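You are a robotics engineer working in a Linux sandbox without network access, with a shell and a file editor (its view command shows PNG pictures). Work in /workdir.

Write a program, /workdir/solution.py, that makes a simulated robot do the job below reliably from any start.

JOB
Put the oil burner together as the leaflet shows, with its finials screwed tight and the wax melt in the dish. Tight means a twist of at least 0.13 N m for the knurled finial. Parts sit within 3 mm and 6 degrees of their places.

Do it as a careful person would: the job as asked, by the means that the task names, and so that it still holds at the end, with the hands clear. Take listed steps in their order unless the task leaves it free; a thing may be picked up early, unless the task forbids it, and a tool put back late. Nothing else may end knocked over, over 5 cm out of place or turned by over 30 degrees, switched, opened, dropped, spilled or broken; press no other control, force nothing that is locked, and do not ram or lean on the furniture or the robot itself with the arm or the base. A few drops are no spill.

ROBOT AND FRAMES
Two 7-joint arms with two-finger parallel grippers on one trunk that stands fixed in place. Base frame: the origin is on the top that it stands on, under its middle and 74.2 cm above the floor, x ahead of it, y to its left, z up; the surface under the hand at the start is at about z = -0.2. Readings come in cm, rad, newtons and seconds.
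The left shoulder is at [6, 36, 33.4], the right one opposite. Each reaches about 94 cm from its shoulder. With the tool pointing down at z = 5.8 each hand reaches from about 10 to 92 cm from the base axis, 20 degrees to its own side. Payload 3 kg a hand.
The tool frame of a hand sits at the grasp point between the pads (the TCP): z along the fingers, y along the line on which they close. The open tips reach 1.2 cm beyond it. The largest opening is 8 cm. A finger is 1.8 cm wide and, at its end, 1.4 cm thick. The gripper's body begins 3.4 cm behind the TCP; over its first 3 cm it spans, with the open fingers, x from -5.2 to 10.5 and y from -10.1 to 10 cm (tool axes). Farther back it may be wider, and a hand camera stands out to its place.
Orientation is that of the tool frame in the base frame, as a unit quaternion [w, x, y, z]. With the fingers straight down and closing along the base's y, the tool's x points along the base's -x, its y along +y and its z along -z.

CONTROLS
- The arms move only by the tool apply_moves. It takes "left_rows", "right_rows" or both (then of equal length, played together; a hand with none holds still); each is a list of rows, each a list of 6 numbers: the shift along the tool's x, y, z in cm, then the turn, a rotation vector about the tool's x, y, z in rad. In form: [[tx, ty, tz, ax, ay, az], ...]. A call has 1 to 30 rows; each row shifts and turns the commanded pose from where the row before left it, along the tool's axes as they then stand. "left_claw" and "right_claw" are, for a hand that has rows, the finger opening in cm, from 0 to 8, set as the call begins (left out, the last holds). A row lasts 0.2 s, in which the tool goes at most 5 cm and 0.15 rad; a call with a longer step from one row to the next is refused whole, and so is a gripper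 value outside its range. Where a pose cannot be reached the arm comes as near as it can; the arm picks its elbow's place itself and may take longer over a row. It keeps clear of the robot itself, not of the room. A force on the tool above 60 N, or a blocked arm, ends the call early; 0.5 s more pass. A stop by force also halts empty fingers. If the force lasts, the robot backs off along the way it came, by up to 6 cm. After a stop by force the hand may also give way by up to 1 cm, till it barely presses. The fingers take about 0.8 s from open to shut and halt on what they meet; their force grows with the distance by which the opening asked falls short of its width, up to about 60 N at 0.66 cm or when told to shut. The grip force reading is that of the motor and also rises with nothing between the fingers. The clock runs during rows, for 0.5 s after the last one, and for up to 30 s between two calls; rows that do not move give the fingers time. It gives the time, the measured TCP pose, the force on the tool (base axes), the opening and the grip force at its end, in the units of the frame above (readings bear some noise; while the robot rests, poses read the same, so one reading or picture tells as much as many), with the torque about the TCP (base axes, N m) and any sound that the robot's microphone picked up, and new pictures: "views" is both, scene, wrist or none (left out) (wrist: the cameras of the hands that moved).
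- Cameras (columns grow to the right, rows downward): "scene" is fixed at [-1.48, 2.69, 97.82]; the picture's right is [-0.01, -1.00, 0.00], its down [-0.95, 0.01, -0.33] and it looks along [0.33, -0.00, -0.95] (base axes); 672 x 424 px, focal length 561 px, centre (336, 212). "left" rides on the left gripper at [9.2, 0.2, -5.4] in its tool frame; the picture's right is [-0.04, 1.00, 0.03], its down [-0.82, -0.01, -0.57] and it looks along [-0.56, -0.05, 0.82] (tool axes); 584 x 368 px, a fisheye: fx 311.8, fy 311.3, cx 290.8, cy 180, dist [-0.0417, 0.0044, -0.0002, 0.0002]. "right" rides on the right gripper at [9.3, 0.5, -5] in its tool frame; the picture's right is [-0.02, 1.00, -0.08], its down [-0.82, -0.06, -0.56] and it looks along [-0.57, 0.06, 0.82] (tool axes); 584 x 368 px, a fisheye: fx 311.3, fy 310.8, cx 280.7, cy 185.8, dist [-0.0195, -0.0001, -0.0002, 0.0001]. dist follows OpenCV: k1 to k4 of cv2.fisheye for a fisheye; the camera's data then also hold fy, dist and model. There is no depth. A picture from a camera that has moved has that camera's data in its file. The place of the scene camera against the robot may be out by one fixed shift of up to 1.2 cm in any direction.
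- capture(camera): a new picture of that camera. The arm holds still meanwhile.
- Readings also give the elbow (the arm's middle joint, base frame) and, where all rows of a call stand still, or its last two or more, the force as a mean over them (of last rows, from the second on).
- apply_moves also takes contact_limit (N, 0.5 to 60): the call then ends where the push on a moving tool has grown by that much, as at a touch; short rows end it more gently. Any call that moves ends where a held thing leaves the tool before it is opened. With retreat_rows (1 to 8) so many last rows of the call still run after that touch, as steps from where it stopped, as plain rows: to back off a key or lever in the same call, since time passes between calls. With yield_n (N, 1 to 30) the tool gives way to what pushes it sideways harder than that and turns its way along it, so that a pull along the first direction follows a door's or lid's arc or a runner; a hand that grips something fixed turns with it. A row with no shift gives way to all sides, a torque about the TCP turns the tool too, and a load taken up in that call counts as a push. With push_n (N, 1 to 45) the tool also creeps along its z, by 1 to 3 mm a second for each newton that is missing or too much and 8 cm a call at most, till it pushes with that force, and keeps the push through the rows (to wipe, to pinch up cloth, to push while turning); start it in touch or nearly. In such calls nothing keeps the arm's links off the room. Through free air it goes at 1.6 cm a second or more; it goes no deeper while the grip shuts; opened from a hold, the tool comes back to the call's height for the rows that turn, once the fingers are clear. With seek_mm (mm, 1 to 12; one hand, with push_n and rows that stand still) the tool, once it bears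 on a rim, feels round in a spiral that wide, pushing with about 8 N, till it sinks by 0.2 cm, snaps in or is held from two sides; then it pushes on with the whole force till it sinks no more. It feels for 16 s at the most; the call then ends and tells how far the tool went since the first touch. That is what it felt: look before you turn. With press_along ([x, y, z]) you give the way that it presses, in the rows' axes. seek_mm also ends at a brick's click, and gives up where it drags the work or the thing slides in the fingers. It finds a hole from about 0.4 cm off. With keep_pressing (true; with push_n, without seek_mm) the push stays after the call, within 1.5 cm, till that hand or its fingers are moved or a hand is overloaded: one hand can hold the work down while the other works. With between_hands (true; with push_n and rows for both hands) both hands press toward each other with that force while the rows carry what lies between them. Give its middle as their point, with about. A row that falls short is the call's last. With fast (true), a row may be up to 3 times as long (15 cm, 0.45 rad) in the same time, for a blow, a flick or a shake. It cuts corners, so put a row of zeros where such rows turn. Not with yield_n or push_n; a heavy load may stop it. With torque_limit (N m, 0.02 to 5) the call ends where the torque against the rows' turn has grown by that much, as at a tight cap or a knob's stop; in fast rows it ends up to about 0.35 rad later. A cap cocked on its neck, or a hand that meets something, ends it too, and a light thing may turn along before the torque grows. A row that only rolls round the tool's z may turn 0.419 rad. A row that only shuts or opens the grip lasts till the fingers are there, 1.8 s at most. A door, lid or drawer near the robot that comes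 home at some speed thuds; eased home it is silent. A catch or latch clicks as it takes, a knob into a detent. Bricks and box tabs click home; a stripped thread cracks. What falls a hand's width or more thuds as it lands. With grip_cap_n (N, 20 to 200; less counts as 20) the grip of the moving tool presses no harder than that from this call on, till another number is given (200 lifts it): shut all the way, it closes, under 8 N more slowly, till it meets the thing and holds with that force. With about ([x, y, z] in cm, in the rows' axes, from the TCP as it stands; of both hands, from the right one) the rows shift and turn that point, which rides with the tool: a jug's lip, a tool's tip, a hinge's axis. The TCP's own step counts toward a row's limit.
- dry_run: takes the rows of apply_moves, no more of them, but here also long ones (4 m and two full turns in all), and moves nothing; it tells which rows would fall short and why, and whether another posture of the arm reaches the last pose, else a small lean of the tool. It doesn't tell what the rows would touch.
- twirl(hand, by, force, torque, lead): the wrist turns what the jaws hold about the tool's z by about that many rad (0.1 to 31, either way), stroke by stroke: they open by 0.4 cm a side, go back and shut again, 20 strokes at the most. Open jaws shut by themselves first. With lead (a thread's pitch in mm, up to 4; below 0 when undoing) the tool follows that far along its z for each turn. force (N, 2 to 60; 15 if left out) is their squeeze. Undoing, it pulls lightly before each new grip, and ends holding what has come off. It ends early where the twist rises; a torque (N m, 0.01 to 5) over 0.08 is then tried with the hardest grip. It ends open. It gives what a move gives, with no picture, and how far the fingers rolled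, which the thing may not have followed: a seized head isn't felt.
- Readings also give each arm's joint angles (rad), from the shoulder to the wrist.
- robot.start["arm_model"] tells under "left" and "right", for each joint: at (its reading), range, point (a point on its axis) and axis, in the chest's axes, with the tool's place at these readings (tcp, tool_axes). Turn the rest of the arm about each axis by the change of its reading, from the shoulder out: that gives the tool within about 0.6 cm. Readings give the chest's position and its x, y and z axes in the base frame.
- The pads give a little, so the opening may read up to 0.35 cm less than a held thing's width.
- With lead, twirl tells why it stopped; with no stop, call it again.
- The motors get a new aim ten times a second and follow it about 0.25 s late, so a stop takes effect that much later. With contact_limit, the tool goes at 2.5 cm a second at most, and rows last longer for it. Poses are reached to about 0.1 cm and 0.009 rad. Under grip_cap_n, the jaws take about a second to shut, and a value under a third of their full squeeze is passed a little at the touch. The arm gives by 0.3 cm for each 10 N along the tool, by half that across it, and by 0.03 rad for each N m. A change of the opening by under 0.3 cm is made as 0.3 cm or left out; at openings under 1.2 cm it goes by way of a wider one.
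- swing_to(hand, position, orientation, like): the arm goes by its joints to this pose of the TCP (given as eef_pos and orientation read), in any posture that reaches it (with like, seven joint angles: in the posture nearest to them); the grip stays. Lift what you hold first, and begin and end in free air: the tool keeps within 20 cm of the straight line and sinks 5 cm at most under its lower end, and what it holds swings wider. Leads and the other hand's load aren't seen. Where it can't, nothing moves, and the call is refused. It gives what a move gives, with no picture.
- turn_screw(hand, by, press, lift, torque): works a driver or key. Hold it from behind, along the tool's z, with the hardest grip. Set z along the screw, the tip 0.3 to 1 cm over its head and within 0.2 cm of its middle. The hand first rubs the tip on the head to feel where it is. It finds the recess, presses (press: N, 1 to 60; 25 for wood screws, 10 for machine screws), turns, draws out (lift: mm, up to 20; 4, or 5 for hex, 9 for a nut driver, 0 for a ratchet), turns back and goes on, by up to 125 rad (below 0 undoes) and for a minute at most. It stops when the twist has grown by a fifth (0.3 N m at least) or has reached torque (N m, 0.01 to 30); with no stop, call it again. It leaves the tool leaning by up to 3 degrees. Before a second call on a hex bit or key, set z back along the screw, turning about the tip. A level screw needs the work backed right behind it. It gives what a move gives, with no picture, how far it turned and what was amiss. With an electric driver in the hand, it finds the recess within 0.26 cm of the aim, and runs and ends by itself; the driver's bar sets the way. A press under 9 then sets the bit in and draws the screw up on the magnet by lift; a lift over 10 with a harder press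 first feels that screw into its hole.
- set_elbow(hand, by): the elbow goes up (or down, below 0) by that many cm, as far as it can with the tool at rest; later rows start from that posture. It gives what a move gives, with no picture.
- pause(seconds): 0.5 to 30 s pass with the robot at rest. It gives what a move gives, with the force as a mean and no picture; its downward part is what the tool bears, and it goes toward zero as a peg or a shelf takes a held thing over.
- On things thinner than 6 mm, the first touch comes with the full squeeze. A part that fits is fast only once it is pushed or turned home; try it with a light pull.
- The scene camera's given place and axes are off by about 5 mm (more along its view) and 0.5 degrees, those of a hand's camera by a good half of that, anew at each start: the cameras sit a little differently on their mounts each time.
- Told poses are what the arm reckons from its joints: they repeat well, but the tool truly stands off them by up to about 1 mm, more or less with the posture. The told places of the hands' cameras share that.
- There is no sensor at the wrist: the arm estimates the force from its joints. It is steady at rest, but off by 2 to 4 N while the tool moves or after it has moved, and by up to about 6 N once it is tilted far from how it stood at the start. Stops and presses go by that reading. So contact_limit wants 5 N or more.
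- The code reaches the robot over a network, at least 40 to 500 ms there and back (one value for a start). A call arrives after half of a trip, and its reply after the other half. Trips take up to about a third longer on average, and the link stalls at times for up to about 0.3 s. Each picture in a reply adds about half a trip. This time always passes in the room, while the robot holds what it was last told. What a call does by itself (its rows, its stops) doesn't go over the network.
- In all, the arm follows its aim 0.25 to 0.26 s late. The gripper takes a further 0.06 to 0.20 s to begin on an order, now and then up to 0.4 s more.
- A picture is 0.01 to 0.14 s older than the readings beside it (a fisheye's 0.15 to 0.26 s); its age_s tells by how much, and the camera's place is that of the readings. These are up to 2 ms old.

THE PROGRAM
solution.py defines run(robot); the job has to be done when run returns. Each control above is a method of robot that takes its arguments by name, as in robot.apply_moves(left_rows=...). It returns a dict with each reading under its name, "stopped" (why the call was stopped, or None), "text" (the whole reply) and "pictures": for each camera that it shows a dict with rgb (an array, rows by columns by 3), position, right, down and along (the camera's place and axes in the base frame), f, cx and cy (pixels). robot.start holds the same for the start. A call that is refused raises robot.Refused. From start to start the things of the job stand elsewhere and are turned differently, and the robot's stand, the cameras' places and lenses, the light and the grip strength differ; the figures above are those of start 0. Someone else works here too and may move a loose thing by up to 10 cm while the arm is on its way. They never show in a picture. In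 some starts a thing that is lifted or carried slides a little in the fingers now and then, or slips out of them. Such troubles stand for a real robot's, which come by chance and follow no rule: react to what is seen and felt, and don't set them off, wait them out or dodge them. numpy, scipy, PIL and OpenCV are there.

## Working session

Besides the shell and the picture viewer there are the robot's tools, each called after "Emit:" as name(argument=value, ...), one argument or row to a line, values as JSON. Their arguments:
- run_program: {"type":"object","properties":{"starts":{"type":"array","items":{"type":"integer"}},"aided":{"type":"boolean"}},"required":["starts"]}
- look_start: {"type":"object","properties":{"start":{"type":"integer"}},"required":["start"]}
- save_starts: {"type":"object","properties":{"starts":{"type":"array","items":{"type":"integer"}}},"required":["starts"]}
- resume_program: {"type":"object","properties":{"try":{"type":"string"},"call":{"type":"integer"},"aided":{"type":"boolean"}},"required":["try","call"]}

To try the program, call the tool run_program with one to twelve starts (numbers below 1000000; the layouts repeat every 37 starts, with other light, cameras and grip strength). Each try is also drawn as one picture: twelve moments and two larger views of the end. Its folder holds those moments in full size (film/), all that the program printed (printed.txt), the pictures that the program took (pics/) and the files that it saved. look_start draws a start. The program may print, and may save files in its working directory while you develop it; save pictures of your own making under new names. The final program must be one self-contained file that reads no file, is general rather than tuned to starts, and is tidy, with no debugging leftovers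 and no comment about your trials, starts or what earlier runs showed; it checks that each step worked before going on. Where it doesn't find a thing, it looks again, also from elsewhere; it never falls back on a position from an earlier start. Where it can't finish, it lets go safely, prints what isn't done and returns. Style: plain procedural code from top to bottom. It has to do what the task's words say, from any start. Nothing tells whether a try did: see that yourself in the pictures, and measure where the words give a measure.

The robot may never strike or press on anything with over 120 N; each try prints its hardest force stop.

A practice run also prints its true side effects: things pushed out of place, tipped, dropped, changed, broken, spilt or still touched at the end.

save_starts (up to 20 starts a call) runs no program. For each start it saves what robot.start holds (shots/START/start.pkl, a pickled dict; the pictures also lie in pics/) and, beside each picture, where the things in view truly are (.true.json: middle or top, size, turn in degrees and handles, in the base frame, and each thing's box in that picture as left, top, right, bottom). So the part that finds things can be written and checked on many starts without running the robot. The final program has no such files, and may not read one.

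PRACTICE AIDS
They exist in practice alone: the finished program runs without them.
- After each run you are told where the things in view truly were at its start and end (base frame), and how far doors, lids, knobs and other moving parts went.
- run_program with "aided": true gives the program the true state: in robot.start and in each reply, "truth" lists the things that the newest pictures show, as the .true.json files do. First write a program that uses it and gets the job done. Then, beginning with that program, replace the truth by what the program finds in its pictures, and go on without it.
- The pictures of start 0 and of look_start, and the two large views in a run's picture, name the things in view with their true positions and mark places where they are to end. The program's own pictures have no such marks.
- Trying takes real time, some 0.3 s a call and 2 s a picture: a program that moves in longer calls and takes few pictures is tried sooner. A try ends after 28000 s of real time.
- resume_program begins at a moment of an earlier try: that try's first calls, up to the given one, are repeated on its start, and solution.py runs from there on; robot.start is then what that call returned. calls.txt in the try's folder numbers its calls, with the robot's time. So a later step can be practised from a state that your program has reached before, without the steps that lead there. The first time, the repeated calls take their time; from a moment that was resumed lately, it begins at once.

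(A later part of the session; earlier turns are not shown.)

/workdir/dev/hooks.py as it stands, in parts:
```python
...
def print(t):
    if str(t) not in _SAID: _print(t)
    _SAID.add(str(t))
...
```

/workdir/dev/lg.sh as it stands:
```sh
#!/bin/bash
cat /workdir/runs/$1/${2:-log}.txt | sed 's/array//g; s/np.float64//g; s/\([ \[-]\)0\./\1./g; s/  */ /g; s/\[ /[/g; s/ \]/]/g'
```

Emit:
run_program(
  starts=[169,170,171,172,173,174,175,176,177,178,179,180],
)

```text
start 169: the program ran to its end; ended at 915 s after 532 calls; force stops 0; side effects: none; picture: runs/035_start169/film.png
truly, at the start (base frame, cm): candle cup middle [28.6, -19.0, 1.3], turned -149.0 degrees; pink tea light middle [18.6, -19.8, 1.1], turned -159.0 degrees; glass wind shield middle [38.6, -11.1, 3.1], turned 1.0 degrees; brass dish ring middle [39.2, 15.2, 1.6], turned 69.0 degrees; wooden column middle [26.6, 10.4, 4.0], turned -175.0 degrees; wooden column middle [27.7, 17.2, 4.0], turned -113.0 degrees; wooden column middle [28.5, 19.8, 4.0], turned -171.0 degrees; ceramic dish middle [40.2, 3.2, 1.5], turned -67.0 degrees; lavender wax melt middle [40.5, -30.4, 1.3], turned 163.0 degrees; knurled finial middle [28.9, -27.4, 1.5], turned 165.0 degrees; knurled finial middle [43.4, -24.0, 1.5], turned 89.0 degrees; knurled finial middle [33.0, -39.8, 0.7], turned 48.0 degrees; oil burner leaflet middle [58.0, -0.8, 12.9], turned -95.0 degrees; spray bottle middle [85.4, 27.3, 24.1], turned -110.0 degrees; wash powder box middle [57.3, -46.3, 8.1], turned -57.0 degrees; spray bottle trigger middle [86.7, 30.8, 33.2], turned to -0.0 degrees (shut 0.0, open 20.0)
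truly, at the end (base frame, cm): candle cup middle [29.6, -2.6, 2.9], turned -165.0 degrees; glass wind shield middle [29.5, -2.5, 4.6], turned 7.0 degrees; brass dish ring middle [28.9, -3.3, 9.3], turned 147.0 degrees; wooden column middle [34.0, -2.8, 5.5], turned 140.0 degrees; wooden column middle [27.5, 1.4, 5.5], turned 133.0 degrees; wooden column middle [27.0, -6.2, 5.5], turned -121.0 degrees; ceramic dish middle [29.5, -2.5, 9.8], turned -131.0 degrees; lavender wax melt middle [29.5, -2.5, 10.7], turned 130.0 degrees; knurled finial middle [27.5, 1.4, 10.5], turned 53.0 degrees; knurled finial middle [33.9, -2.9, 10.5], turned -29.0 degrees; knurled finial middle [27.0, -6.3, 10.5], turned -73.0 degrees; marble burner base middle [29.5, -2.6, 5.5], turned -94.0 degrees; green work board middle [32.8, -2.8, 0.7], turned -94.0 degrees; oil burner leaflet middle [58.0, -0.8, 12.9], turned -95.0 degrees
truly, parts that move: spray bottle trigger turns from 0 (shut) to 20 (open) degrees: -0 at the start, -0 to -0 on the way, -0 at the end; clothes peg jaw turns from 0 (shut) to 21 (open) degrees: -0 at the start, -0 to -0 on the way, -0 at the end

start 170: the program ran to its end; ended at 1019 s after 555 calls; force stops 0; side effects: none; picture: runs/035_start170/film.png
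truly, at the start (base frame, cm): candle cup middle [32.2, -16.4, 0.8], turned -53.0 degrees; pink tea light middle [20.3, -15.6, -0.1], turned 120.0 degrees; glass wind shield middle [41.9, -13.6, 2.5], turned -92.0 degrees; brass dish ring middle [38.4, 14.7, 1.1], turned 98.0 degrees; wooden column middle [27.7, 8.8, 3.5], turned -93.0 degrees; wooden column middle [26.5, 15.5, 3.5], turned 48.0 degrees; wooden column middle [26.6, 19.6, 3.5], turned -130.0 degrees; ceramic dish middle [40.0, -43.5, 0.1], turned -54.0 degrees; lavender wax melt middle [37.6, -21.1, 0.8], turned -133.0 degrees; knurled finial middle [54.0, -28.7, 0.1], turned -10.0 degrees; knurled finial middle [20.7, -35.5, 0.1], turned -51.0 degrees; knurled finial middle [27.8, -30.8, 1.0], turned 32.0 degrees; sealed water bottle middle [66.6, 27.7, 9.8], turned -1.0 degrees; oil burner leaflet middle [63.5, -3.5, 12.3], turned -86.0 degrees; clothes peg jaw middle [88.5, -27.7, 10.7], turned to -0.0 degrees (shut 0.0, open 21.0); clothes peg middle [89.1, -28.5, 10.6], turned -139.0 degrees
truly, at the end (base frame, cm): candle cup middle [31.3, -4.6, 2.3], turned -30.0 degrees; glass wind shield middle [31.3, -4.6, 4.0], turned -98.0 degrees; brass dish ring middle [30.9, -5.5, 8.7], turned 154.0 degrees; wooden column middle [35.8, -4.4, 5.0], turned -99.0 degrees; wooden column middle [28.9, -1.0, 5.0], turned 120.0 degrees; ceramic dish middle [31.4, -4.7, 9.2], turned -81.0 degrees; lavender wax melt middle [31.4, -4.5, 10.1], turned -90.0 degrees; knurled finial middle [35.8, -4.4, 9.9], turned -1.0 degrees; knurled finial middle [29.4, -8.6, 9.9], turned -163.0 degrees; knurled finial middle [28.9, -1.0, 9.9], turned -38.0 degrees; marble burner base middle [31.3, -4.7, 4.9], turned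 -87.0 degrees; green work board middle [34.7, -4.4, 0.2], turned -86.0 degrees; oil burner leaflet middle [63.5, -3.5, 12.3], turned -86.0 degrees
truly, parts that move: clothes peg jaw turns from 0 (shut) to 21 (open) degrees: -0 at the start, -0 to -0 on the way, -0 at the end
finial: the arm does not reach the finial this way
finial: the arm does not reach the finial this way

start 171: the program ran to its end; ended at 1077 s after 566 calls; force stops 0; side effects: none; picture: runs/035_start171/film.png
truly, at the start (base frame, cm): candle cup middle [20.0, -4.0, 1.4], turned -145.0 degrees; pink tea light middle [10.3, -2.5, 0.5], turned 142.0 degrees; glass wind shield middle [40.3, 9.9, 3.2], turned 44.0 degrees; brass dish ring middle [34.7, 25.3, 1.7], turned 84.0 degrees; wooden column middle [21.1, 21.3, 4.2], turned 152.0 degrees; wooden column middle [22.2, 25.6, 4.2], turned 56.0 degrees; wooden column middle [25.3, 30.2, 4.2], turned -7.0 degrees; ceramic dish middle [38.5, -5.9, 1.6], turned -35.0 degrees; lavender wax melt middle [22.5, -30.6, 0.5], turned -16.0 degrees; knurled finial middle [36.8, -20.9, 1.6], turned 165.0 degrees; knurled finial middle [30.2, -31.1, 0.7], turned 9.0 degrees; knurled finial middle [30.9, -13.4, 1.6], turned 84.0 degrees; oil burner leaflet middle [56.2, 4.0, 12.9], turned -90.0 degrees; blue t-shirt middle [42.8, 52.1, 2.4], its own corners (two of the hem, then the upper outer ends) [[36.6, 54.1, -0.2], [39.1, 45.3, -0.2], [42.1, 42.5, -0.3], [38.8, 60.5, -0.3]], the middle of its top edge [52.7, 49.6, -0.2], 20% lying open; green work board middle [29.5, 5.7, 0.8], turned -92.0 degrees; marble burner base middle [26.1, 5.8, 5.7], turned -92.0 degrees
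truly, at the end (base frame, cm): candle cup middle [25.9, 5.8, 3.0], turned -67.0 degrees; glass wind shield middle [25.9, 5.8, 4.8], turned 172.0 degrees; brass dish ring middle [25.5, 4.9, 9.6], turned 147.0 degrees; wooden column middle [23.8, 9.8, 5.8], turned 149.0 degrees; wooden column middle [23.5, 1.9, 5.8], turned 13.0 degrees; wooden column middle [30.5, 5.5, 5.8], turned 47.0 degrees; ceramic dish middle [26.0, 5.8, 10.1], turned 83.0 degrees; lavender wax melt middle [26.0, 5.7, 11.1], turned 71.0 degrees; knurled finial middle [23.9, 9.8, 10.9], turned 168.0 degrees; knurled finial middle [23.5, 1.9, 10.9], turned -30.0 degrees; knurled finial middle [30.6, 5.6, 10.9], turned 52.0 degrees; marble burner base middle [26.0, 5.8, 5.7], turned -92.0 degrees; green work board middle [29.5, 5.7, 0.8], turned -92.0 degrees; oil burner leaflet middle [56.2, 4.0, 12.9], turned -90.0 degrees; spray bottle middle [22.6, 53.5, 13.1], turned -120.0 degrees; blue t-shirt middle [42.8, 52.1, 2.4], its own corners (two of the hem, then the upper outer ends) [[36.6, 54.1, -0.2], [39.1, 45.3, -0.2], [42.1, 42.5, -0.3], [38.8, 60.5, -0.3]], the middle of its top edge [52.7, 49.6, -0.2], 20% lying open
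truly, parts that move: spray bottle trigger turns from 0 (shut) to 20 (open) degrees: -0 at the start, -0 to -0 on the way, -0 at the end
dish: the dish is no longer where it was

start 172: the program ran to its end; ended at 1022 s after 530 calls; force stops 0; side effects: none; picture: runs/035_start172/film.png
truly, at the start (base frame, cm): candle cup middle [16.5, -9.0, 0.3], turned 158.0 degrees; pink tea light middle [21.0, -24.8, 0.7], turned -23.0 degrees; glass wind shield middle [34.0, -14.3, 2.9], turned -61.0 degrees; brass dish ring middle [34.1, 17.7, 1.4], turned 108.0 degrees; wooden column middle [23.1, 11.5, 3.9], turned 92.0 degrees; wooden column middle [21.8, 17.8, 3.9], turned -61.0 degrees; wooden column middle [20.0, 21.5, 3.9], turned -84.0 degrees; ceramic dish middle [32.2, -29.4, 1.3], turned 172.0 degrees; lavender wax melt middle [39.4, -6.8, 1.2], turned -4.0 degrees; knurled finial middle [32.4, -35.5, 0.5], turned 14.0 degrees; knurled finial middle [40.1, -34.2, 0.5], turned 29.0 degrees; knurled finial middle [43.2, -2.5, 1.3], turned 23.0 degrees; wash powder box middle [59.1, -42.2, 7.9], turned 20.0 degrees; clothes peg jaw middle [87.1, -30.7, 11.0], turned to -0.0 degrees (shut 0.0, open 21.0); clothes peg middle [87.5, -31.7, 11.0], turned -157.0 degrees; oil burner leaflet middle [58.6, 1.2, 12.7], turned -82.0 degrees
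truly, at the end (base frame, cm): glass wind shield middle [28.8, -2.4, 4.4], turned -51.0 degrees; brass dish ring middle [28.4, -3.3, 9.2], turned 158.0 degrees; wooden column middle [33.2, -1.7, 5.4], turned 108.0 degrees; wooden column middle [26.0, 1.2, 5.4], turned -93.0 degrees; wooden column middle [27.1, -6.5, 5.4], turned -97.0 degrees; ceramic dish middle [28.8, -2.4, 9.7], turned 114.0 degrees; lavender wax melt middle [28.8, -2.4, 10.6], turned 13.0 degrees; knurled finial middle [27.1, -6.5, 10.4], turned -85.0 degrees; knurled finial middle [26.1, 1.2, 10.4], turned -170.0 degrees; knurled finial middle [33.2, -1.8, 10.4], turned -179.0 degrees; marble burner base middle [28.8, -2.3, 5.3], turned -83.0 degrees; green work board middle [32.1, -1.9, 0.5], turned -83.0 degrees; oil burner leaflet middle [58.6, 1.2, 12.7], turned -82.0 degrees; blue t-shirt middle [37.9, 46.1, 2.2], its own corners (two of the hem, then the upper outer ends) [[31.4, 47.1, -0.4], [35.3, 38.8, -0.4], [38.6, 36.5, -0.5], [32.5, 53.7, -0.5]], the middle of its top edge [48.0, 45.2, -0.4], 20% lying open
truly, parts that move: clothes peg jaw turns from 0 (shut) to 21 (open) degrees: -0 at the start, -0 to -0 on the way, -0 at the end

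start 173: the program ran to its end; ended at 1095 s after 655 calls; force stops 0; side effects: none; picture: runs/035_start173/film.png
truly, at the start (base frame, cm): candle cup middle [19.4, -2.6, 0.9], turned 103.0 degrees; pink tea light middle [10.2, 2.9, 0.0], turned 54.0 degrees; glass wind shield middle [12.8, -17.4, 1.8], turned -58.0 degrees; brass dish ring middle [35.8, 28.5, 1.2], turned 85.0 degrees; wooden column middle [23.5, 22.6, 3.6], turned -172.0 degrees; wooden column middle [25.2, 28.2, 3.6], turned -179.0 degrees; wooden column middle [25.3, 33.8, 3.6], turned -70.0 degrees; ceramic dish middle [38.9, -15.8, 1.1], turned 165.0 degrees; lavender wax melt middle [25.6, -25.8, 0.1], turned -137.0 degrees; knurled finial middle [31.4, -11.6, 1.1], turned -58.0 degrees; knurled finial middle [41.0, -10.0, 1.1], turned -138.0 degrees; knurled finial middle [16.6, -23.9, 0.3], turned -94.0 degrees; oil burner leaflet middle [56.2, 12.8, 12.5], turned -92.0 degrees; blue t-shirt middle [42.4, 56.6, 2.0], its own corners (two of the hem, then the upper outer ends) [[36.1, 58.5, -0.6], [38.9, 49.7, -0.6], [41.9, 47.0, -0.7], [38.1, 64.9, -0.7]], the middle of its top edge [52.4, 54.5, -0.6], 20% lying open; green work board middle [30.5, 9.8, 0.3], turned -90.0 degrees; marble burner base middle [27.2, 9.9, 5.0], turned -90.0 degrees
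truly, at the end (base frame, cm): glass wind shield middle [27.2, 9.7, 4.2], turned -77.0 degrees; brass dish ring middle [28.2, 9.8, 8.8], turned -90.0 degrees; wooden column middle [31.7, 9.7, 5.1], turned -113.0 degrees; wooden column middle [25.0, 13.6, 5.1], turned 163.0 degrees; wooden column middle [25.0, 5.9, 5.1], turned -130.0 degrees; ceramic dish middle [27.3, 9.7, 9.4], turned -145.0 degrees; lavender wax melt middle [27.3, 9.7, 10.3], turned -77.0 degrees; knurled finial middle [25.0, 13.6, 10.1], turned 122.0 degrees; knurled finial middle [31.7, 9.8, 10.1], turned 71.0 degrees; knurled finial middle [25.0, 5.9, 10.1], turned 6.0 degrees; marble burner base middle [27.2, 9.8, 5.0], turned -90.0 degrees; green work board middle [30.5, 9.7, 0.3], turned -90.0 degrees; oil burner leaflet middle [56.2, 12.8, 12.5], turned -92.0 degrees; blue t-shirt middle [42.4, 56.6, 2.0], its own corners (two of the hem, then the upper outer ends) [[36.1, 58.5, -0.6], [38.9, 49.7, -0.6], [41.9, 47.0, -0.7], [38.1, 64.9, -0.7]], the middle of its top edge [52.4, 54.5, -0.6], 20% lying open
ring: the ring slipped out of the fingers

start 174: the program ran to its end; ended at 1236 s after 670 calls; force stops 0; side effects: none; picture: runs/035_start174/film.png
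truly, at the start (base frame, cm): candle cup middle [16.9, 7.7, 0.8], turned -151.0 degrees; pink tea light middle [12.5, -5.9, 0.7], turned -114.0 degrees; glass wind shield middle [40.1, 7.3, 3.3], turned 89.0 degrees; brass dish ring middle [36.4, 22.4, 1.9], turned -89.0 degrees; wooden column middle [26.1, 15.8, 4.2], turned 69.0 degrees; wooden column middle [25.8, 21.0, 4.2], turned -56.0 degrees; wooden column middle [26.7, 24.8, 4.2], turned -122.0 degrees; ceramic dish middle [11.5, -22.6, 0.9], turned 75.0 degrees; lavender wax melt middle [26.3, -22.7, 1.6], turned -28.0 degrees; knurled finial middle [39.6, -9.5, 1.8], turned -23.0 degrees; knurled finial middle [42.6, -4.1, 1.8], turned -106.0 degrees; knurled finial middle [32.7, -17.3, 1.8], turned 85.0 degrees; oil burner leaflet middle [57.3, 1.7, 13.2], turned -90.0 degrees; green work board middle [31.8, 3.5, 1.0], turned -90.0 degrees; marble burner base middle [28.5, 3.5, 5.6], turned -90.0 degrees; blue t-shirt middle [43.3, 50.4, 2.7], its own corners (two of the hem, then the upper outer ends) [[37.0, 52.2, 0.1], [39.9, 43.5, 0.1], [42.9, 40.8, 0.0], [39.0, 58.6, 0.0]], the middle of its top edge [53.3, 48.3, 0.1], 20% lying open
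truly, at the end (base frame, cm): candle cup middle [28.8, 3.1, 3.1], turned 40.0 degrees; glass wind shield middle [28.8, 3.1, 4.8], turned 124.0 degrees; brass dish ring middle [29.8, 3.1, 9.4], turned -90.0 degrees; wooden column middle [33.3, 3.1, 5.7], turned 92.0 degrees; wooden column middle [26.7, -0.7, 5.7], turned -85.0 degrees; wooden column middle [26.7, 6.8, 5.7], turned -133.0 degrees; ceramic dish middle [29.0, 3.1, 9.9], turned 71.0 degrees; lavender wax melt middle [28.9, 3.2, 10.8], turned -18.0 degrees; knurled finial middle [26.7, 6.8, 10.6], turned 162.0 degrees; knurled finial middle [33.2, 3.1, 10.6], turned -179.0 degrees; knurled finial middle [26.7, -0.7, 10.6], turned -66.0 degrees; marble burner base middle [28.9, 3.1, 5.6], turned -90.0 degrees; green work board middle [32.1, 3.1, 1.0], turned -90.0 degrees; oil burner leaflet middle [57.3, 1.7, 13.2], turned -90.0 degrees; blue t-shirt middle [43.3, 50.4, 2.7], its own corners (two of the hem, then the upper outer ends) [[37.0, 52.2, 0.1], [39.9, 43.5, 0.1], [42.9, 40.8, 0.0], [39.0, 58.6, 0.0]], the middle of its top edge [53.3, 48.3, 0.1], 20% lying open
shield: the hand met something on its way
column: the column slipped out of the fingers
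ring: the ring slipped out of the fingers

start 175: the program ran to its end; ended at 1107 s after 584 calls; force stops 0; side effects: none; picture: runs/035_start175/film.png
truly, at the start (base frame, cm): candle cup middle [28.2, -8.9, 0.9], turned 83.0 degrees; pink tea light middle [19.7, -5.5, 0.8], turned 87.0 degrees; glass wind shield middle [40.8, -6.1, 2.6], turned -132.0 degrees; brass dish ring middle [36.3, 22.5, 1.2], turned -86.0 degrees; wooden column middle [25.8, 18.3, 3.5], turned -81.0 degrees; wooden column middle [25.0, 23.6, 3.5], turned -44.0 degrees; wooden column middle [23.9, 29.8, 3.5], turned -141.0 degrees; ceramic dish middle [29.0, -31.5, 0.2], turned -81.0 degrees; lavender wax melt middle [46.2, -29.1, 0.0], turned -84.0 degrees; knurled finial middle [30.2, -17.0, 1.1], turned 81.0 degrees; knurled finial middle [10.7, -21.6, 0.2], turned -149.0 degrees; knurled finial middle [23.4, -22.5, 1.1], turned -151.0 degrees; oil burner leaflet middle [58.5, 4.4, 12.5], turned -94.0 degrees; blue t-shirt middle [45.3, 50.3, 2.0], its own corners (two of the hem, then the upper outer ends) [[39.1, 52.5, -0.6], [41.4, 43.6, -0.6], [44.3, 40.7, -0.7], [41.3, 58.8, -0.7]], the middle of its top edge [55.1, 47.7, -0.6], 20% lying open; clothes peg jaw middle [84.1, -24.2, 10.8], turned to -0.0 degrees (shut 0.0, open 21.0); clothes peg middle [83.7, -25.1, 10.7], turned 161.0 degrees
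truly, at the end (base frame, cm): candle cup middle [27.9, 4.3, 2.4], turned 99.0 degrees; pink tea light middle [27.9, 4.3, 3.4], turned 63.0 degrees; glass wind shield middle [27.9, 4.3, 4.1], turned -175.0 degrees; brass dish ring middle [28.8, 4.3, 8.7], turned -94.0 degrees; wooden column middle [32.2, 4.1, 5.0], turned -77.0 degrees; wooden column middle [25.9, 8.2, 5.0], turned -40.0 degrees; wooden column middle [25.4, 0.7, 5.0], turned 147.0 degrees; ceramic dish middle [27.8, 4.4, 9.2], turned 11.0 degrees; lavender wax melt middle [27.8, 4.3, 10.1], turned -66.0 degrees; knurled finial middle [32.2, 4.1, 9.9], turned -136.0 degrees; knurled finial middle [25.4, 0.7, 9.9], turned -47.0 degrees; knurled finial middle [25.9, 8.3, 9.9], turned -8.0 degrees; marble burner base middle [27.8, 4.3, 4.9], turned -94.0 degrees; green work board middle [31.1, 4.2, 0.3], turned -93.0 degrees; oil burner leaflet middle [58.5, 4.4, 12.5], turned -94.0 degrees; wash powder box middle [25.7, 55.6, 7.7], turned -179.0 degrees
truly, parts that move: clothes peg jaw turns from 0 (shut) to 21 (open) degrees: -0 at the start, -0 to -0 on the way, -0 at the end
dish: it found no way there; nothing moved

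start 176: the program ran to its end; ended at 994 s after 541 calls; force stops 0; side effects: none; picture: runs/035_start176/film.png
truly, at the start (base frame, cm): candle cup middle [12.1, 3.0, 0.4], turned 143.0 degrees; pink tea light middle [17.9, -18.6, 1.2], turned 141.0 degrees; glass wind shield middle [36.6, -2.7, 3.0], turned -95.0 degrees; brass dish ring middle [31.1, 21.8, 1.5], turned 106.0 degrees; wooden column middle [19.4, 15.9, 3.9], turned 167.0 degrees; wooden column middle [19.6, 19.1, 3.9], turned 165.0 degrees; wooden column middle [18.4, 25.6, 3.9], turned -146.0 degrees; ceramic dish middle [45.1, -24.6, 0.6], turned -93.0 degrees; lavender wax melt middle [31.2, -19.0, 1.2], turned -16.0 degrees; knurled finial middle [29.0, -10.1, 1.4], turned 156.0 degrees; knurled finial middle [45.4, -30.7, 0.6], turned -128.0 degrees; knurled finial middle [36.8, -20.7, 1.4], turned 101.0 degrees; oil burner leaflet middle [54.2, 7.0, 12.8], turned -88.0 degrees; blue t-shirt middle [34.6, 50.7, 2.3], its own corners (two of the hem, then the upper outer ends) [[28.1, 51.8, -0.3], [31.8, 43.4, -0.3], [35.1, 41.0, -0.4], [29.4, 58.4, -0.4]], the middle of its top edge [44.7, 49.6, -0.3], 20% lying open; spray bottle trigger middle [82.2, 51.8, 33.1], turned to -0.0 degrees (shut 0.0, open 20.0); spray bottle middle [84.1, 48.7, 24.0], turned -58.0 degrees
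truly, at the end (base frame, cm): brass dish ring middle [23.6, 3.4, 9.1], turned 36.0 degrees; ceramic dish middle [24.1, 2.6, 9.6], turned -35.0 degrees; lavender wax melt middle [24.2, 2.6, 10.5], turned 31.0 degrees; knurled finial middle [21.7, 6.1, 10.3], turned -89.0 degrees; knurled finial middle [22.4, -1.4, 10.3], turned 124.0 degrees; knurled finial middle [28.6, 3.0, 10.3], turned -100.0 degrees; marble burner base middle [24.2, 2.6, 5.3], turned -84.0 degrees; green work board middle [27.5, 2.9, 0.6], turned -84.0 degrees; oil burner leaflet middle [54.2, 7.0, 12.8], turned -88.0 degrees; blue t-shirt middle [34.6, 50.7, 2.3], its own corners (two of the hem, then the upper outer ends) [[28.1, 51.8, -0.3], [31.8, 43.4, -0.3], [35.1, 41.0, -0.4], [29.4, 58.4, -0.4]], the middle of its top edge [44.7, 49.6, -0.3], 20% lying open
truly, parts that move: spray bottle trigger turns from 0 (shut) to 20 (open) degrees: -0 at the start, -0 to -0 on the way, -0 at the end; clothes peg jaw turns from 0 (shut) to 21 (open) degrees: -0 at the start, -0 to -0 on the way, -0 at the end

start 177: the program ran to its end; ended at 1026 s after 558 calls; force stops 0; side effects: none; picture: runs/035_start177/film.png
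truly, at the start (base frame, cm): candle cup middle [19.1, -12.5, 0.8], turned -17.0 degrees; pink tea light middle [12.8, 5.0, -0.1], turned 128.0 degrees; glass wind shield middle [29.6, -15.9, 2.5], turned -143.0 degrees; brass dish ring middle [34.9, 24.8, 1.1], turned 85.0 degrees; wooden column middle [23.4, 20.1, 3.5], turned 129.0 degrees; wooden column middle [21.2, 25.6, 3.5], turned -178.0 degrees; wooden column middle [24.9, 30.7, 3.5], turned 94.0 degrees; ceramic dish middle [18.2, -32.0, 0.1], turned 141.0 degrees; lavender wax melt middle [42.0, -22.1, 0.0], turned -178.0 degrees; knurled finial middle [28.6, -11.0, 1.0], turned -53.0 degrees; knurled finial middle [26.6, -30.4, 0.1], turned 139.0 degrees; knurled finial middle [34.5, -0.1, 1.0], turned -130.0 degrees; oil burner leaflet middle [53.9, 6.5, 12.4], turned -93.0 degrees; spray bottle middle [85.4, 32.7, 23.6], turned -84.0 degrees; blue t-shirt middle [43.8, 52.1, 1.9], its own corners (two of the hem, then the upper outer ends) [[37.7, 54.4, -0.7], [39.7, 45.5, -0.7], [42.5, 42.5, -0.8], [40.1, 60.7, -0.8]], the middle of its top edge [53.5, 49.1, -0.7], 20% lying open; deodorant can middle [56.0, -32.5, 7.4], turned -165.0 degrees
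truly, at the end (base frame, cm): glass wind shield middle [24.9, 6.7, 4.0], turned -176.0 degrees; brass dish ring middle [24.3, 5.9, 8.7], turned 144.0 degrees; wooden column middle [23.1, 10.6, 5.0], turned 136.0 degrees; wooden column middle [22.3, 3.1, 5.0], turned 42.0 degrees; ceramic dish middle [24.9, 6.7, 9.2], turned -164.0 degrees; lavender wax melt middle [24.9, 6.6, 10.1], turned 156.0 degrees; knurled finial middle [29.3, 6.3, 9.9], turned -41.0 degrees; knurled finial middle [22.3, 3.1, 9.9], turned 147.0 degrees; knurled finial middle [23.1, 10.7, 9.9], turned -126.0 degrees; marble burner base middle [24.9, 6.7, 4.9], turned -95.0 degrees; green work board middle [28.2, 6.4, 0.2], turned -95.0 degrees; oil burner leaflet middle [53.9, 6.5, 12.4], turned -93.0 degrees; blue t-shirt middle [43.8, 52.1, 1.9], its own corners (two of the hem, then the upper outer ends) [[37.7, 54.4, -0.7], [39.7, 45.5, -0.7], [42.5, 42.5, -0.8], [40.1, 60.7, -0.8]], the middle of its top edge [53.5, 49.1, -0.7], 20% lying open
truly, parts that move: clothes peg jaw turns from 0 (shut) to 21 (open) degrees: -0 at the start, -0 to -0 on the way, -0 at the end

start 178: the program ran to its end; ended at 1049 s after 585 calls; force stops 0; side effects: none; picture: runs/035_start178/film.png
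truly, at the start (base frame, cm): candle cup middle [15.5, -2.1, 0.0], turned -2.0 degrees; pink tea light middle [15.2, 3.7, 0.0], turned 16.0 degrees; glass wind shield middle [16.7, -25.1, 2.2], turned 115.0 degrees; brass dish ring middle [36.0, 19.3, 1.2], turned -94.0 degrees; wooden column middle [23.8, 14.5, 3.6], turned -113.0 degrees; wooden column middle [25.0, 17.5, 3.6], turned 51.0 degrees; wooden column middle [22.3, 24.8, 3.6], turned 108.0 degrees; ceramic dish middle [39.4, -16.3, 1.0], turned 5.0 degrees; lavender wax melt middle [43.4, -1.8, 0.9], turned 64.0 degrees; knurled finial middle [37.0, -25.0, 1.1], turned 37.0 degrees; knurled finial middle [25.1, -33.2, 0.2], turned 44.0 degrees; knurled finial middle [50.1, -25.2, 0.2], turned 135.0 degrees; oil burner leaflet middle [56.7, 2.3, 12.5], turned -90.0 degrees; blue t-shirt middle [42.2, 47.7, 2.0], its own corners (two of the hem, then the upper outer ends) [[35.9, 49.4, -0.6], [38.8, 40.7, -0.6], [41.9, 38.1, -0.7], [37.7, 55.9, -0.7]], the middle of its top edge [52.2, 45.7, -0.6], 20% lying open; spray bottle middle [81.0, 42.4, 23.7], turned -40.0 degrees; wash powder box middle [52.6, -43.0, 7.7], turned -6.0 degrees
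truly, at the end (base frame, cm): brass dish ring middle [28.8, 0.6, 8.8], turned -89.0 degrees; wooden column middle [25.7, 4.4, 5.1], turned 43.0 degrees; wooden column middle [25.7, -3.3, 5.1], turned 89.0 degrees; ceramic dish middle [27.9, 0.7, 9.3], turned 15.0 degrees; lavender wax melt middle [27.9, 0.7, 10.2], turned 44.0 degrees; knurled finial middle [32.3, 0.6, 10.0], turned -156.0 degrees; knurled finial middle [25.7, -3.2, 10.0], turned -127.0 degrees; knurled finial middle [25.7, 4.4, 10.0], turned 75.0 degrees; marble burner base middle [27.9, 0.6, 5.0], turned -90.0 degrees; green work board middle [31.2, 0.7, 0.3], turned -89.0 degrees; oil burner leaflet middle [56.7, 2.3, 12.5], turned -90.0 degrees; blue t-shirt middle [42.2, 47.7, 2.0], its own corners (two of the hem, then the upper outer ends) [[35.9, 49.4, -0.6], [38.8, 40.7, -0.6], [41.9, 38.1, -0.7], [37.7, 55.9, -0.7]], the middle of its top edge [52.2, 45.7, -0.6], 20% lying open
finial: the fingers missed the finial
finial: the arm does not reach the finial this way
finial: the arm does not reach the finial this way

start 179: the program ran to its end; ended at 1025 s after 573 calls; force stops 0; side effects: none; picture: runs/035_start179/film.png
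truly, at the start (base frame, cm): candle cup middle [23.9, -16.2, 1.0], turned -96.0 degrees; pink tea light middle [9.3, -6.7, 0.0], turned 97.0 degrees; glass wind shield middle [27.7, -37.7, 1.9], turned -92.0 degrees; brass dish ring middle [36.7, 20.0, 1.3], turned 79.0 degrees; wooden column middle [24.1, 15.4, 3.8], turned 113.0 degrees; wooden column middle [22.1, 21.3, 3.8], turned 167.0 degrees; wooden column middle [26.6, 25.8, 3.8], turned -45.0 degrees; ceramic dish middle [42.4, -28.4, 1.1], turned 49.0 degrees; lavender wax melt middle [37.3, -9.8, 1.0], turned -120.0 degrees; knurled finial middle [41.9, -5.9, 1.2], turned -61.0 degrees; knurled finial middle [32.6, -15.5, 1.2], turned 48.0 degrees; knurled finial middle [41.6, -0.9, 1.2], turned -98.0 degrees; oil burner leaflet middle [57.7, 0.6, 12.5], turned -86.0 degrees; blue t-shirt middle [43.8, 47.6, 2.0], its own corners (two of the hem, then the upper outer ends) [[37.6, 49.5, -0.6], [40.3, 40.7, -0.6], [43.2, 37.9, -0.7], [39.6, 55.9, -0.7]], the middle of its top edge [53.7, 45.3, -0.6], 20% lying open; laundry detergent middle [56.7, -43.4, 13.5], turned 121.0 degrees; green work board middle [31.4, 0.9, 0.3], turned -91.0 degrees
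truly, at the end (base frame, cm): candle cup middle [28.0, 1.1, 2.5], turned -147.0 degrees; glass wind shield middle [28.0, 1.1, 4.4], turned -94.0 degrees; brass dish ring middle [27.5, 2.0, 9.2], turned 29.0 degrees; wooden column middle [32.6, 0.9, 5.3], turned 122.0 degrees; wooden column middle [25.6, -2.9, 5.3], turned 101.0 degrees; wooden column middle [25.8, 5.1, 5.3], turned -39.0 degrees; ceramic dish middle [28.1, 1.1, 9.7], turned 107.0 degrees; lavender wax melt middle [27.9, 1.0, 10.7], turned -60.0 degrees; knurled finial middle [25.6, -2.9, 10.5], turned 15.0 degrees; knurled finial middle [32.6, 0.9, 10.5], turned 129.0 degrees; knurled finial middle [25.8, 5.1, 10.5], turned -21.0 degrees; marble burner base middle [28.0, 1.0, 5.2], turned -92.0 degrees; green work board middle [31.4, 0.9, 0.3], turned -91.0 degrees; oil burner leaflet middle [57.7, 0.6, 12.5], turned -86.0 degrees; blue t-shirt middle [43.8, 47.6, 2.0], its own corners (two of the hem, then the upper outer ends) [[37.6, 49.5, -0.6], [40.3, 40.7, -0.6], [43.2, 37.9, -0.7], [39.6, 55.9, -0.7]], the middle of its top edge [53.7, 45.3, -0.6], 20% lying open; wrapped toilet roll middle [24.4, 48.6, 4.2], turned -11.0 degrees

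start 180: the program ran to its end; ended at 958 s after 532 calls; force stops 0; side effects: none; picture: runs/035_start180/film.png
truly, at the start (base frame, cm): candle cup middle [12.9, 7.8, 0.3], turned 17.0 degrees; pink tea light middle [21.6, -8.8, 1.1], turned 114.0 degrees; glass wind shield middle [38.4, 6.4, 3.0], turned 41.0 degrees; brass dish ring middle [34.8, 34.0, 1.5], turned -83.0 degrees; wooden column middle [21.4, 28.5, 4.0], turned -36.0 degrees; wooden column middle [19.7, 34.9, 4.0], turned 153.0 degrees; wooden column middle [23.3, 37.0, 4.0], turned -123.0 degrees; ceramic dish middle [41.6, -24.1, 0.4], turned -102.0 degrees; lavender wax melt middle [15.1, -21.1, 0.3], turned -3.0 degrees; knurled finial middle [31.9, -22.6, 0.5], turned -37.0 degrees; knurled finial middle [42.6, -12.4, 1.4], turned 149.0 degrees; knurled finial middle [39.9, -4.7, 1.4], turned -55.0 degrees; oil burner leaflet middle [58.0, 18.8, 12.6], turned -89.0 degrees; blue t-shirt middle [40.4, 61.6, 2.2], its own corners (two of the hem, then the upper outer ends) [[34.1, 63.2, -0.5], [37.2, 54.6, -0.5], [40.2, 51.9, -0.5], [35.8, 69.7, -0.5]], the middle of its top edge [50.4, 59.7, -0.4], 20% lying open; green work board middle [30.0, 14.4, 0.5], turned -89.0 degrees; marble burner base middle [26.6, 14.3, 5.4], turned -89.0 degrees
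truly, at the end (base frame, cm): glass wind shield middle [26.7, 14.4, 4.6], turned 82.0 degrees; brass dish ring middle [27.7, 14.5, 9.4], turned -89.0 degrees; wooden column middle [24.3, 18.4, 5.5], turned -61.0 degrees; wooden column middle [24.4, 10.3, 5.5], turned -161.0 degrees; wooden column middle [31.3, 14.5, 5.5], turned -111.0 degrees; ceramic dish middle [26.7, 14.5, 10.0], turned -41.0 degrees; lavender wax melt middle [26.7, 14.4, 10.9], turned 29.0 degrees; knurled finial middle [24.4, 10.3, 10.7], turned 3.0 degrees; knurled finial middle [24.2, 18.4, 10.7], turned 159.0 degrees; knurled finial middle [31.3, 14.5, 10.7], turned -51.0 degrees; marble burner base middle [26.7, 14.4, 5.4], turned -89.0 degrees; green work board middle [30.1, 14.4, 0.5], turned -89.0 degrees; blue t-shirt middle [40.4, 61.6, 2.2], its own corners (two of the hem, then the upper outer ends) [[34.1, 63.2, -0.5], [37.2, 54.6, -0.5], [40.2, 51.9, -0.5], [35.8, 69.7, -0.5]], the middle of its top edge [50.4, 59.7, -0.4], 20% lying open; oil burner leaflet middle [58.0, 18.8, 12.6], turned -89.0 degrees
```

```bash
cd /workdir && cp solution.py dev/final_035.py && ls runs/035_start169 runs/035_start169/film | tr '\n' ' '; python3 - <<'E'
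import cv2,glob,numpy as np,json
ims=[]
C={169:(29.5,-2.6),170:(31.3,-4.7),171:(26,5.8),172:(28.8,-2.3),173:(27.2,9.8),174:(28.9,3.1),175:(27.8,4.3),176:(24.2,2.6),177:(24.9,6.7),178:(27.9,.6),179:(28,1),180:(26.7,14.4)}
def pix(c,P):
    v=(P-c['position'])@np.array([c['right'],c['down'],c['along']]).T; r=np.hypot(v[...,0],v[...,1]); a=np.arctan2(r,v[...,2]); b=a*np.polyval(np.r_[c['dist'][::-1],1],a*a)
    return np.array([c['cx'],c['cy']])+np.array([c['f'],c['fy']])*v[...,:2]*(b/r)[...,None]
def crop(f,t,half=7.5,n=250):
    c=json.load(open(f[:-4]+'.json')); z=t-c['position']; z/=np.linalg.norm(z); x=np.cross(z,[0,0,1.]); x/=np.linalg.norm(x); y=np.cross(z,x)
    g=np.linspace(-half,half,n); uv=pix(c,t+g[None,:,None]*x+g[:,None,None]*y).astype(np.float32)
    return (255*(cv2.remap(cv2.imread(f),uv[...,0],uv[...,1],cv2.INTER_CUBIC)/255.)**.75).astype(np.uint8)
for s,xy in C.items():
    F=sorted(glob.glob(f'runs/035_start{s}/pics/*_right.png')); t=np.r_[xy,7.]
    near=[np.linalg.norm(pix(c,t)-[c['cx'],c['cy']])<110 and np.linalg.norm(t-c['position'])<26 for c in (json.load(open(f[:-4]+'.json')) for f in F)]
    ends=[i for i in range(len(F)) if near[i] and (i+1==len(F) or not near[i+1])]
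    im=np.hstack([crop(F[ends[-3]],t),crop(F[-1],t)]); cv2.putText(im,str(s),(3,16),0,.6,(0,255,255),2); ims.append(im)
cv2.imwrite('dev/o_end035.png',np.vstack([np.hstack(ims[i:i+3]) for i in range(0,12,3)]))
E
```

```text
runs/035_start169: calls.txt film film.png pics printed.txt solution.py  runs/035_start169/film: 00_0s.png 01_47s.png 02_84s.png 03_124s.png 04_172s.png 05_217s.png 06_299s.png 07_372s.png 08_513s.png 09_718s.png 10_799s.png 11_915s.png 
```

View /workdir/dev/o_end035.png

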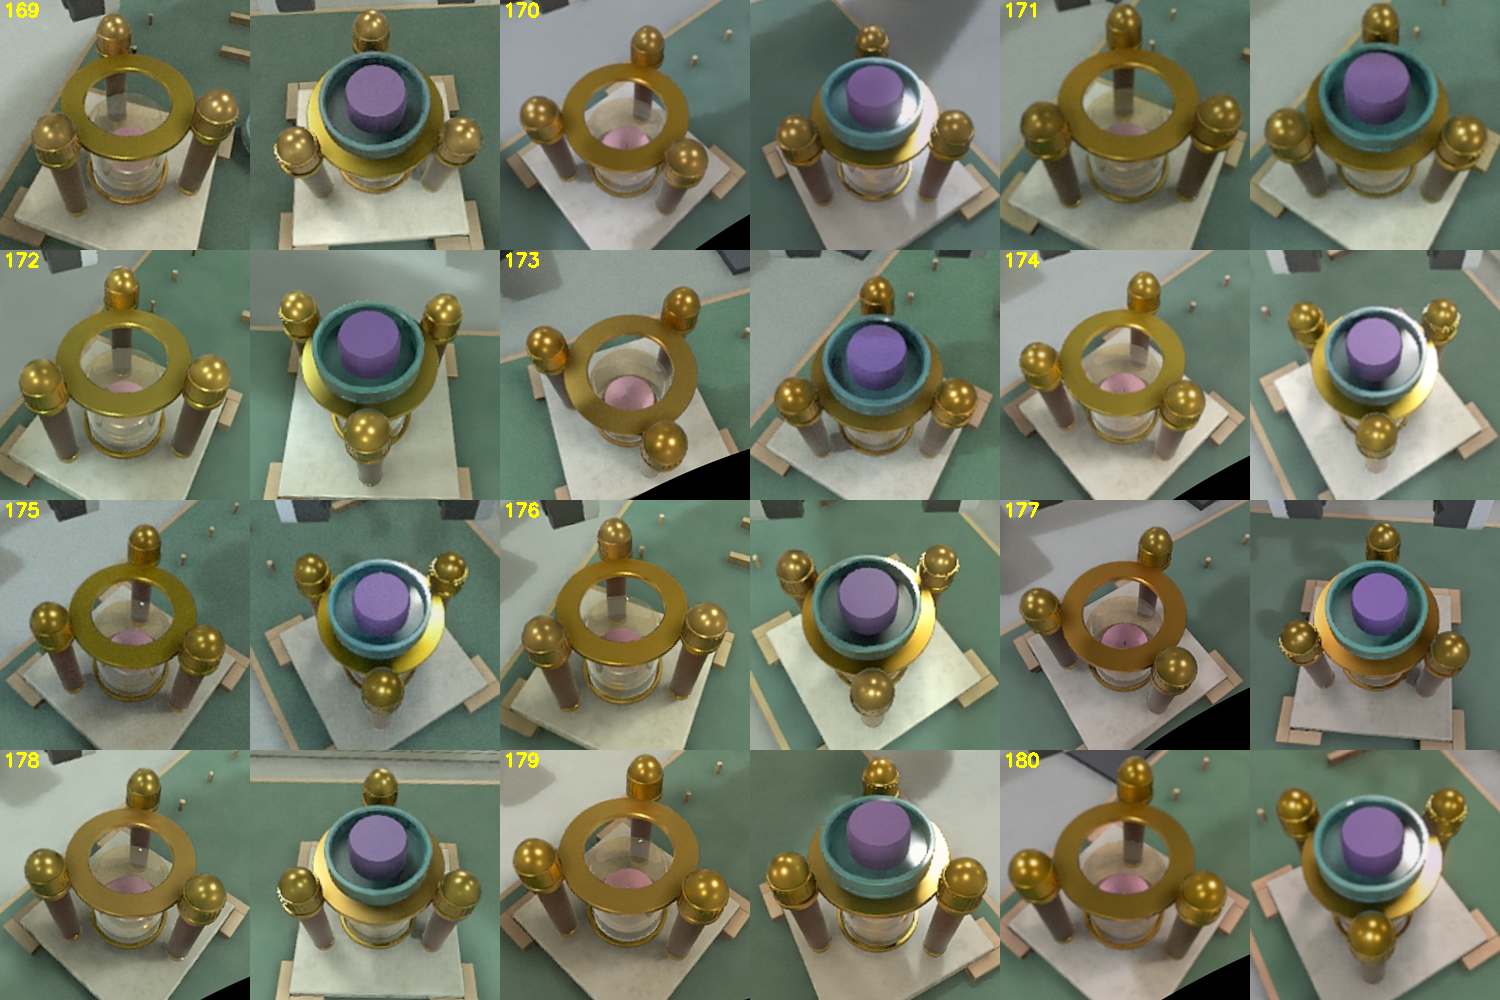

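View /workdir/runs/035_start176/film.png

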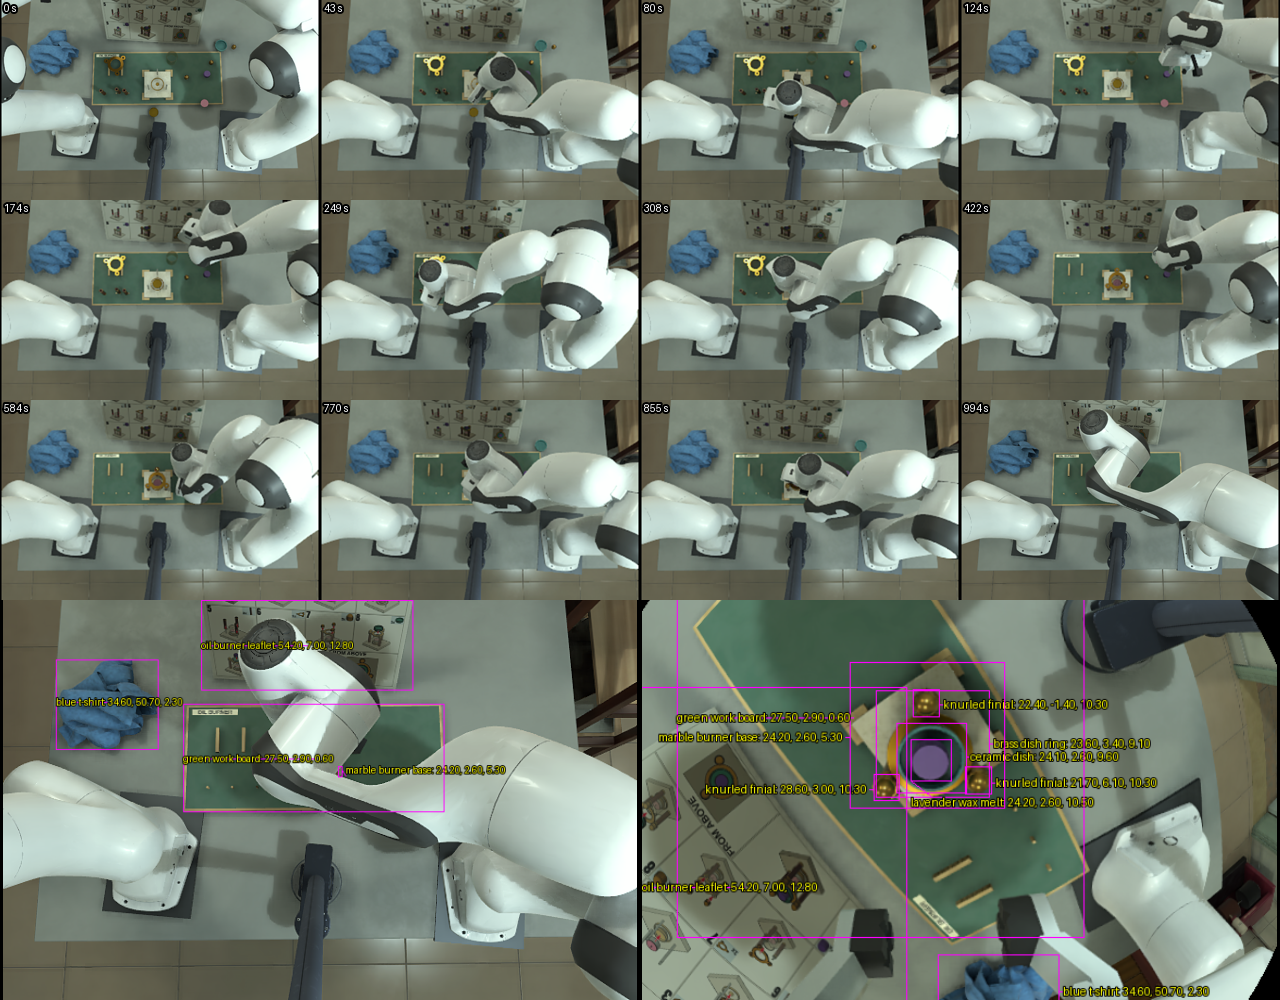

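```bash
cd /workdir; for s in $(seq 169 180); do echo -n "$s:$(grep -c twirl runs/035_start$s/calls.txt) "; done; echo; tail -2 runs/035_start174/calls.txt; dev/lg.sh 033_start162 trace | grep twirl | cut -c1-420 | head -4
```

```text
169:6 170:6 171:6 172:6 173:6 174:14 175:11 176:10 177:12 178:8 179:9 180:6 
669 1234.4 s apply_moves
670 1235.9 s apply_moves
489 1063.7 screw_down/tighten twirl 1[0 0 0 0 0 0] {'hand': 'right', 'by': 4, 'force': 40, 'torque': .27, 'lead': 1.0} p[33.33 11.43 11.54] q[.73 .36 .31 2.23 -.21 .57 1.01] F[1.1 -.4 .2] M[.21 -.05 -.05] g2.93 ['fingers rolled: 3.438', 'strokes: 3', 'stopped: the twist at the wrist rose to the torque asked for'] STOP the twist at the wrist rose to the torque asked for
493 1081.5 screw_down/tighten twirl 1[0 0 0 0 0 0] {'hand': 'right', 'by': .6, 'force': 40, 'torque': .32, 'lead': 1.0} p[33.34 11.48 11.62] q[.33 .46 .7 2.21 -.5 .64 -1.07] F[1.1 -.2 -.2] M[.02 -.01 -.24] g3.14 ['fingers rolled: .332', 'strokes: 2', 'stopped: the twist at the wrist rose to the torque asked for'] STOP the twist at the wrist rose to the torque asked for
562 1232.5 screw_down/tighten twirl 1[0 0 0 0 0 0] {'hand': 'right', 'by': 4, 'force': 40, 'torque': .27, 'lead': 1.0} p[26.78 15.86 11.46] q[1.06 .38 .12 2.19 -.09 .58 1.25] F[-.3 -.3 -1.2] M[-.02 -.11 -.21] g2.93 ['fingers rolled: 3.438', 'strokes: 3', 'stopped: the twist at the wrist rose to the torque asked for'] STOP the twist at the wrist rose to the torque asked for
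566 1243.6 screw_down/tighten twirl 1[0 0 0 0 0 0] {'hand': 'right', 'by': .6, 'force': 40, 'torque': .32, 'lead': 1.0} p[26.84 15.9 11.61] q[.58 .45 .59 2.17 -.42 .63 -.98] F[.9 -.2 .] M[.23 . .06] g2.96 ['fingers rolled: .593', 'strokes: 1']
```

```bash
cd /workdir && python3 - <<'E'
import cv2,glob,numpy as np
F=sorted(glob.glob('runs/035_start174/film/*.png')); a=cv2.imread(F[0]); print(a.shape)
g0=cv2.cvtColor(a,cv2.COLOR_BGR2GRAY)
ims=[cv2.imread(f) for f in F]
cv2.imwrite('dev/o_174.png',np.vstack([np.hstack([cv2.putText(im[70:300,150:560].copy(),f.split('_')[-1],(3,16),0,.6,(0,255,255),2) for im,f in zip(ims[i:i+3],F[i:i+3])]) for i in range(0,12,3)]))
E
```

```text
(400, 640, 3)
```

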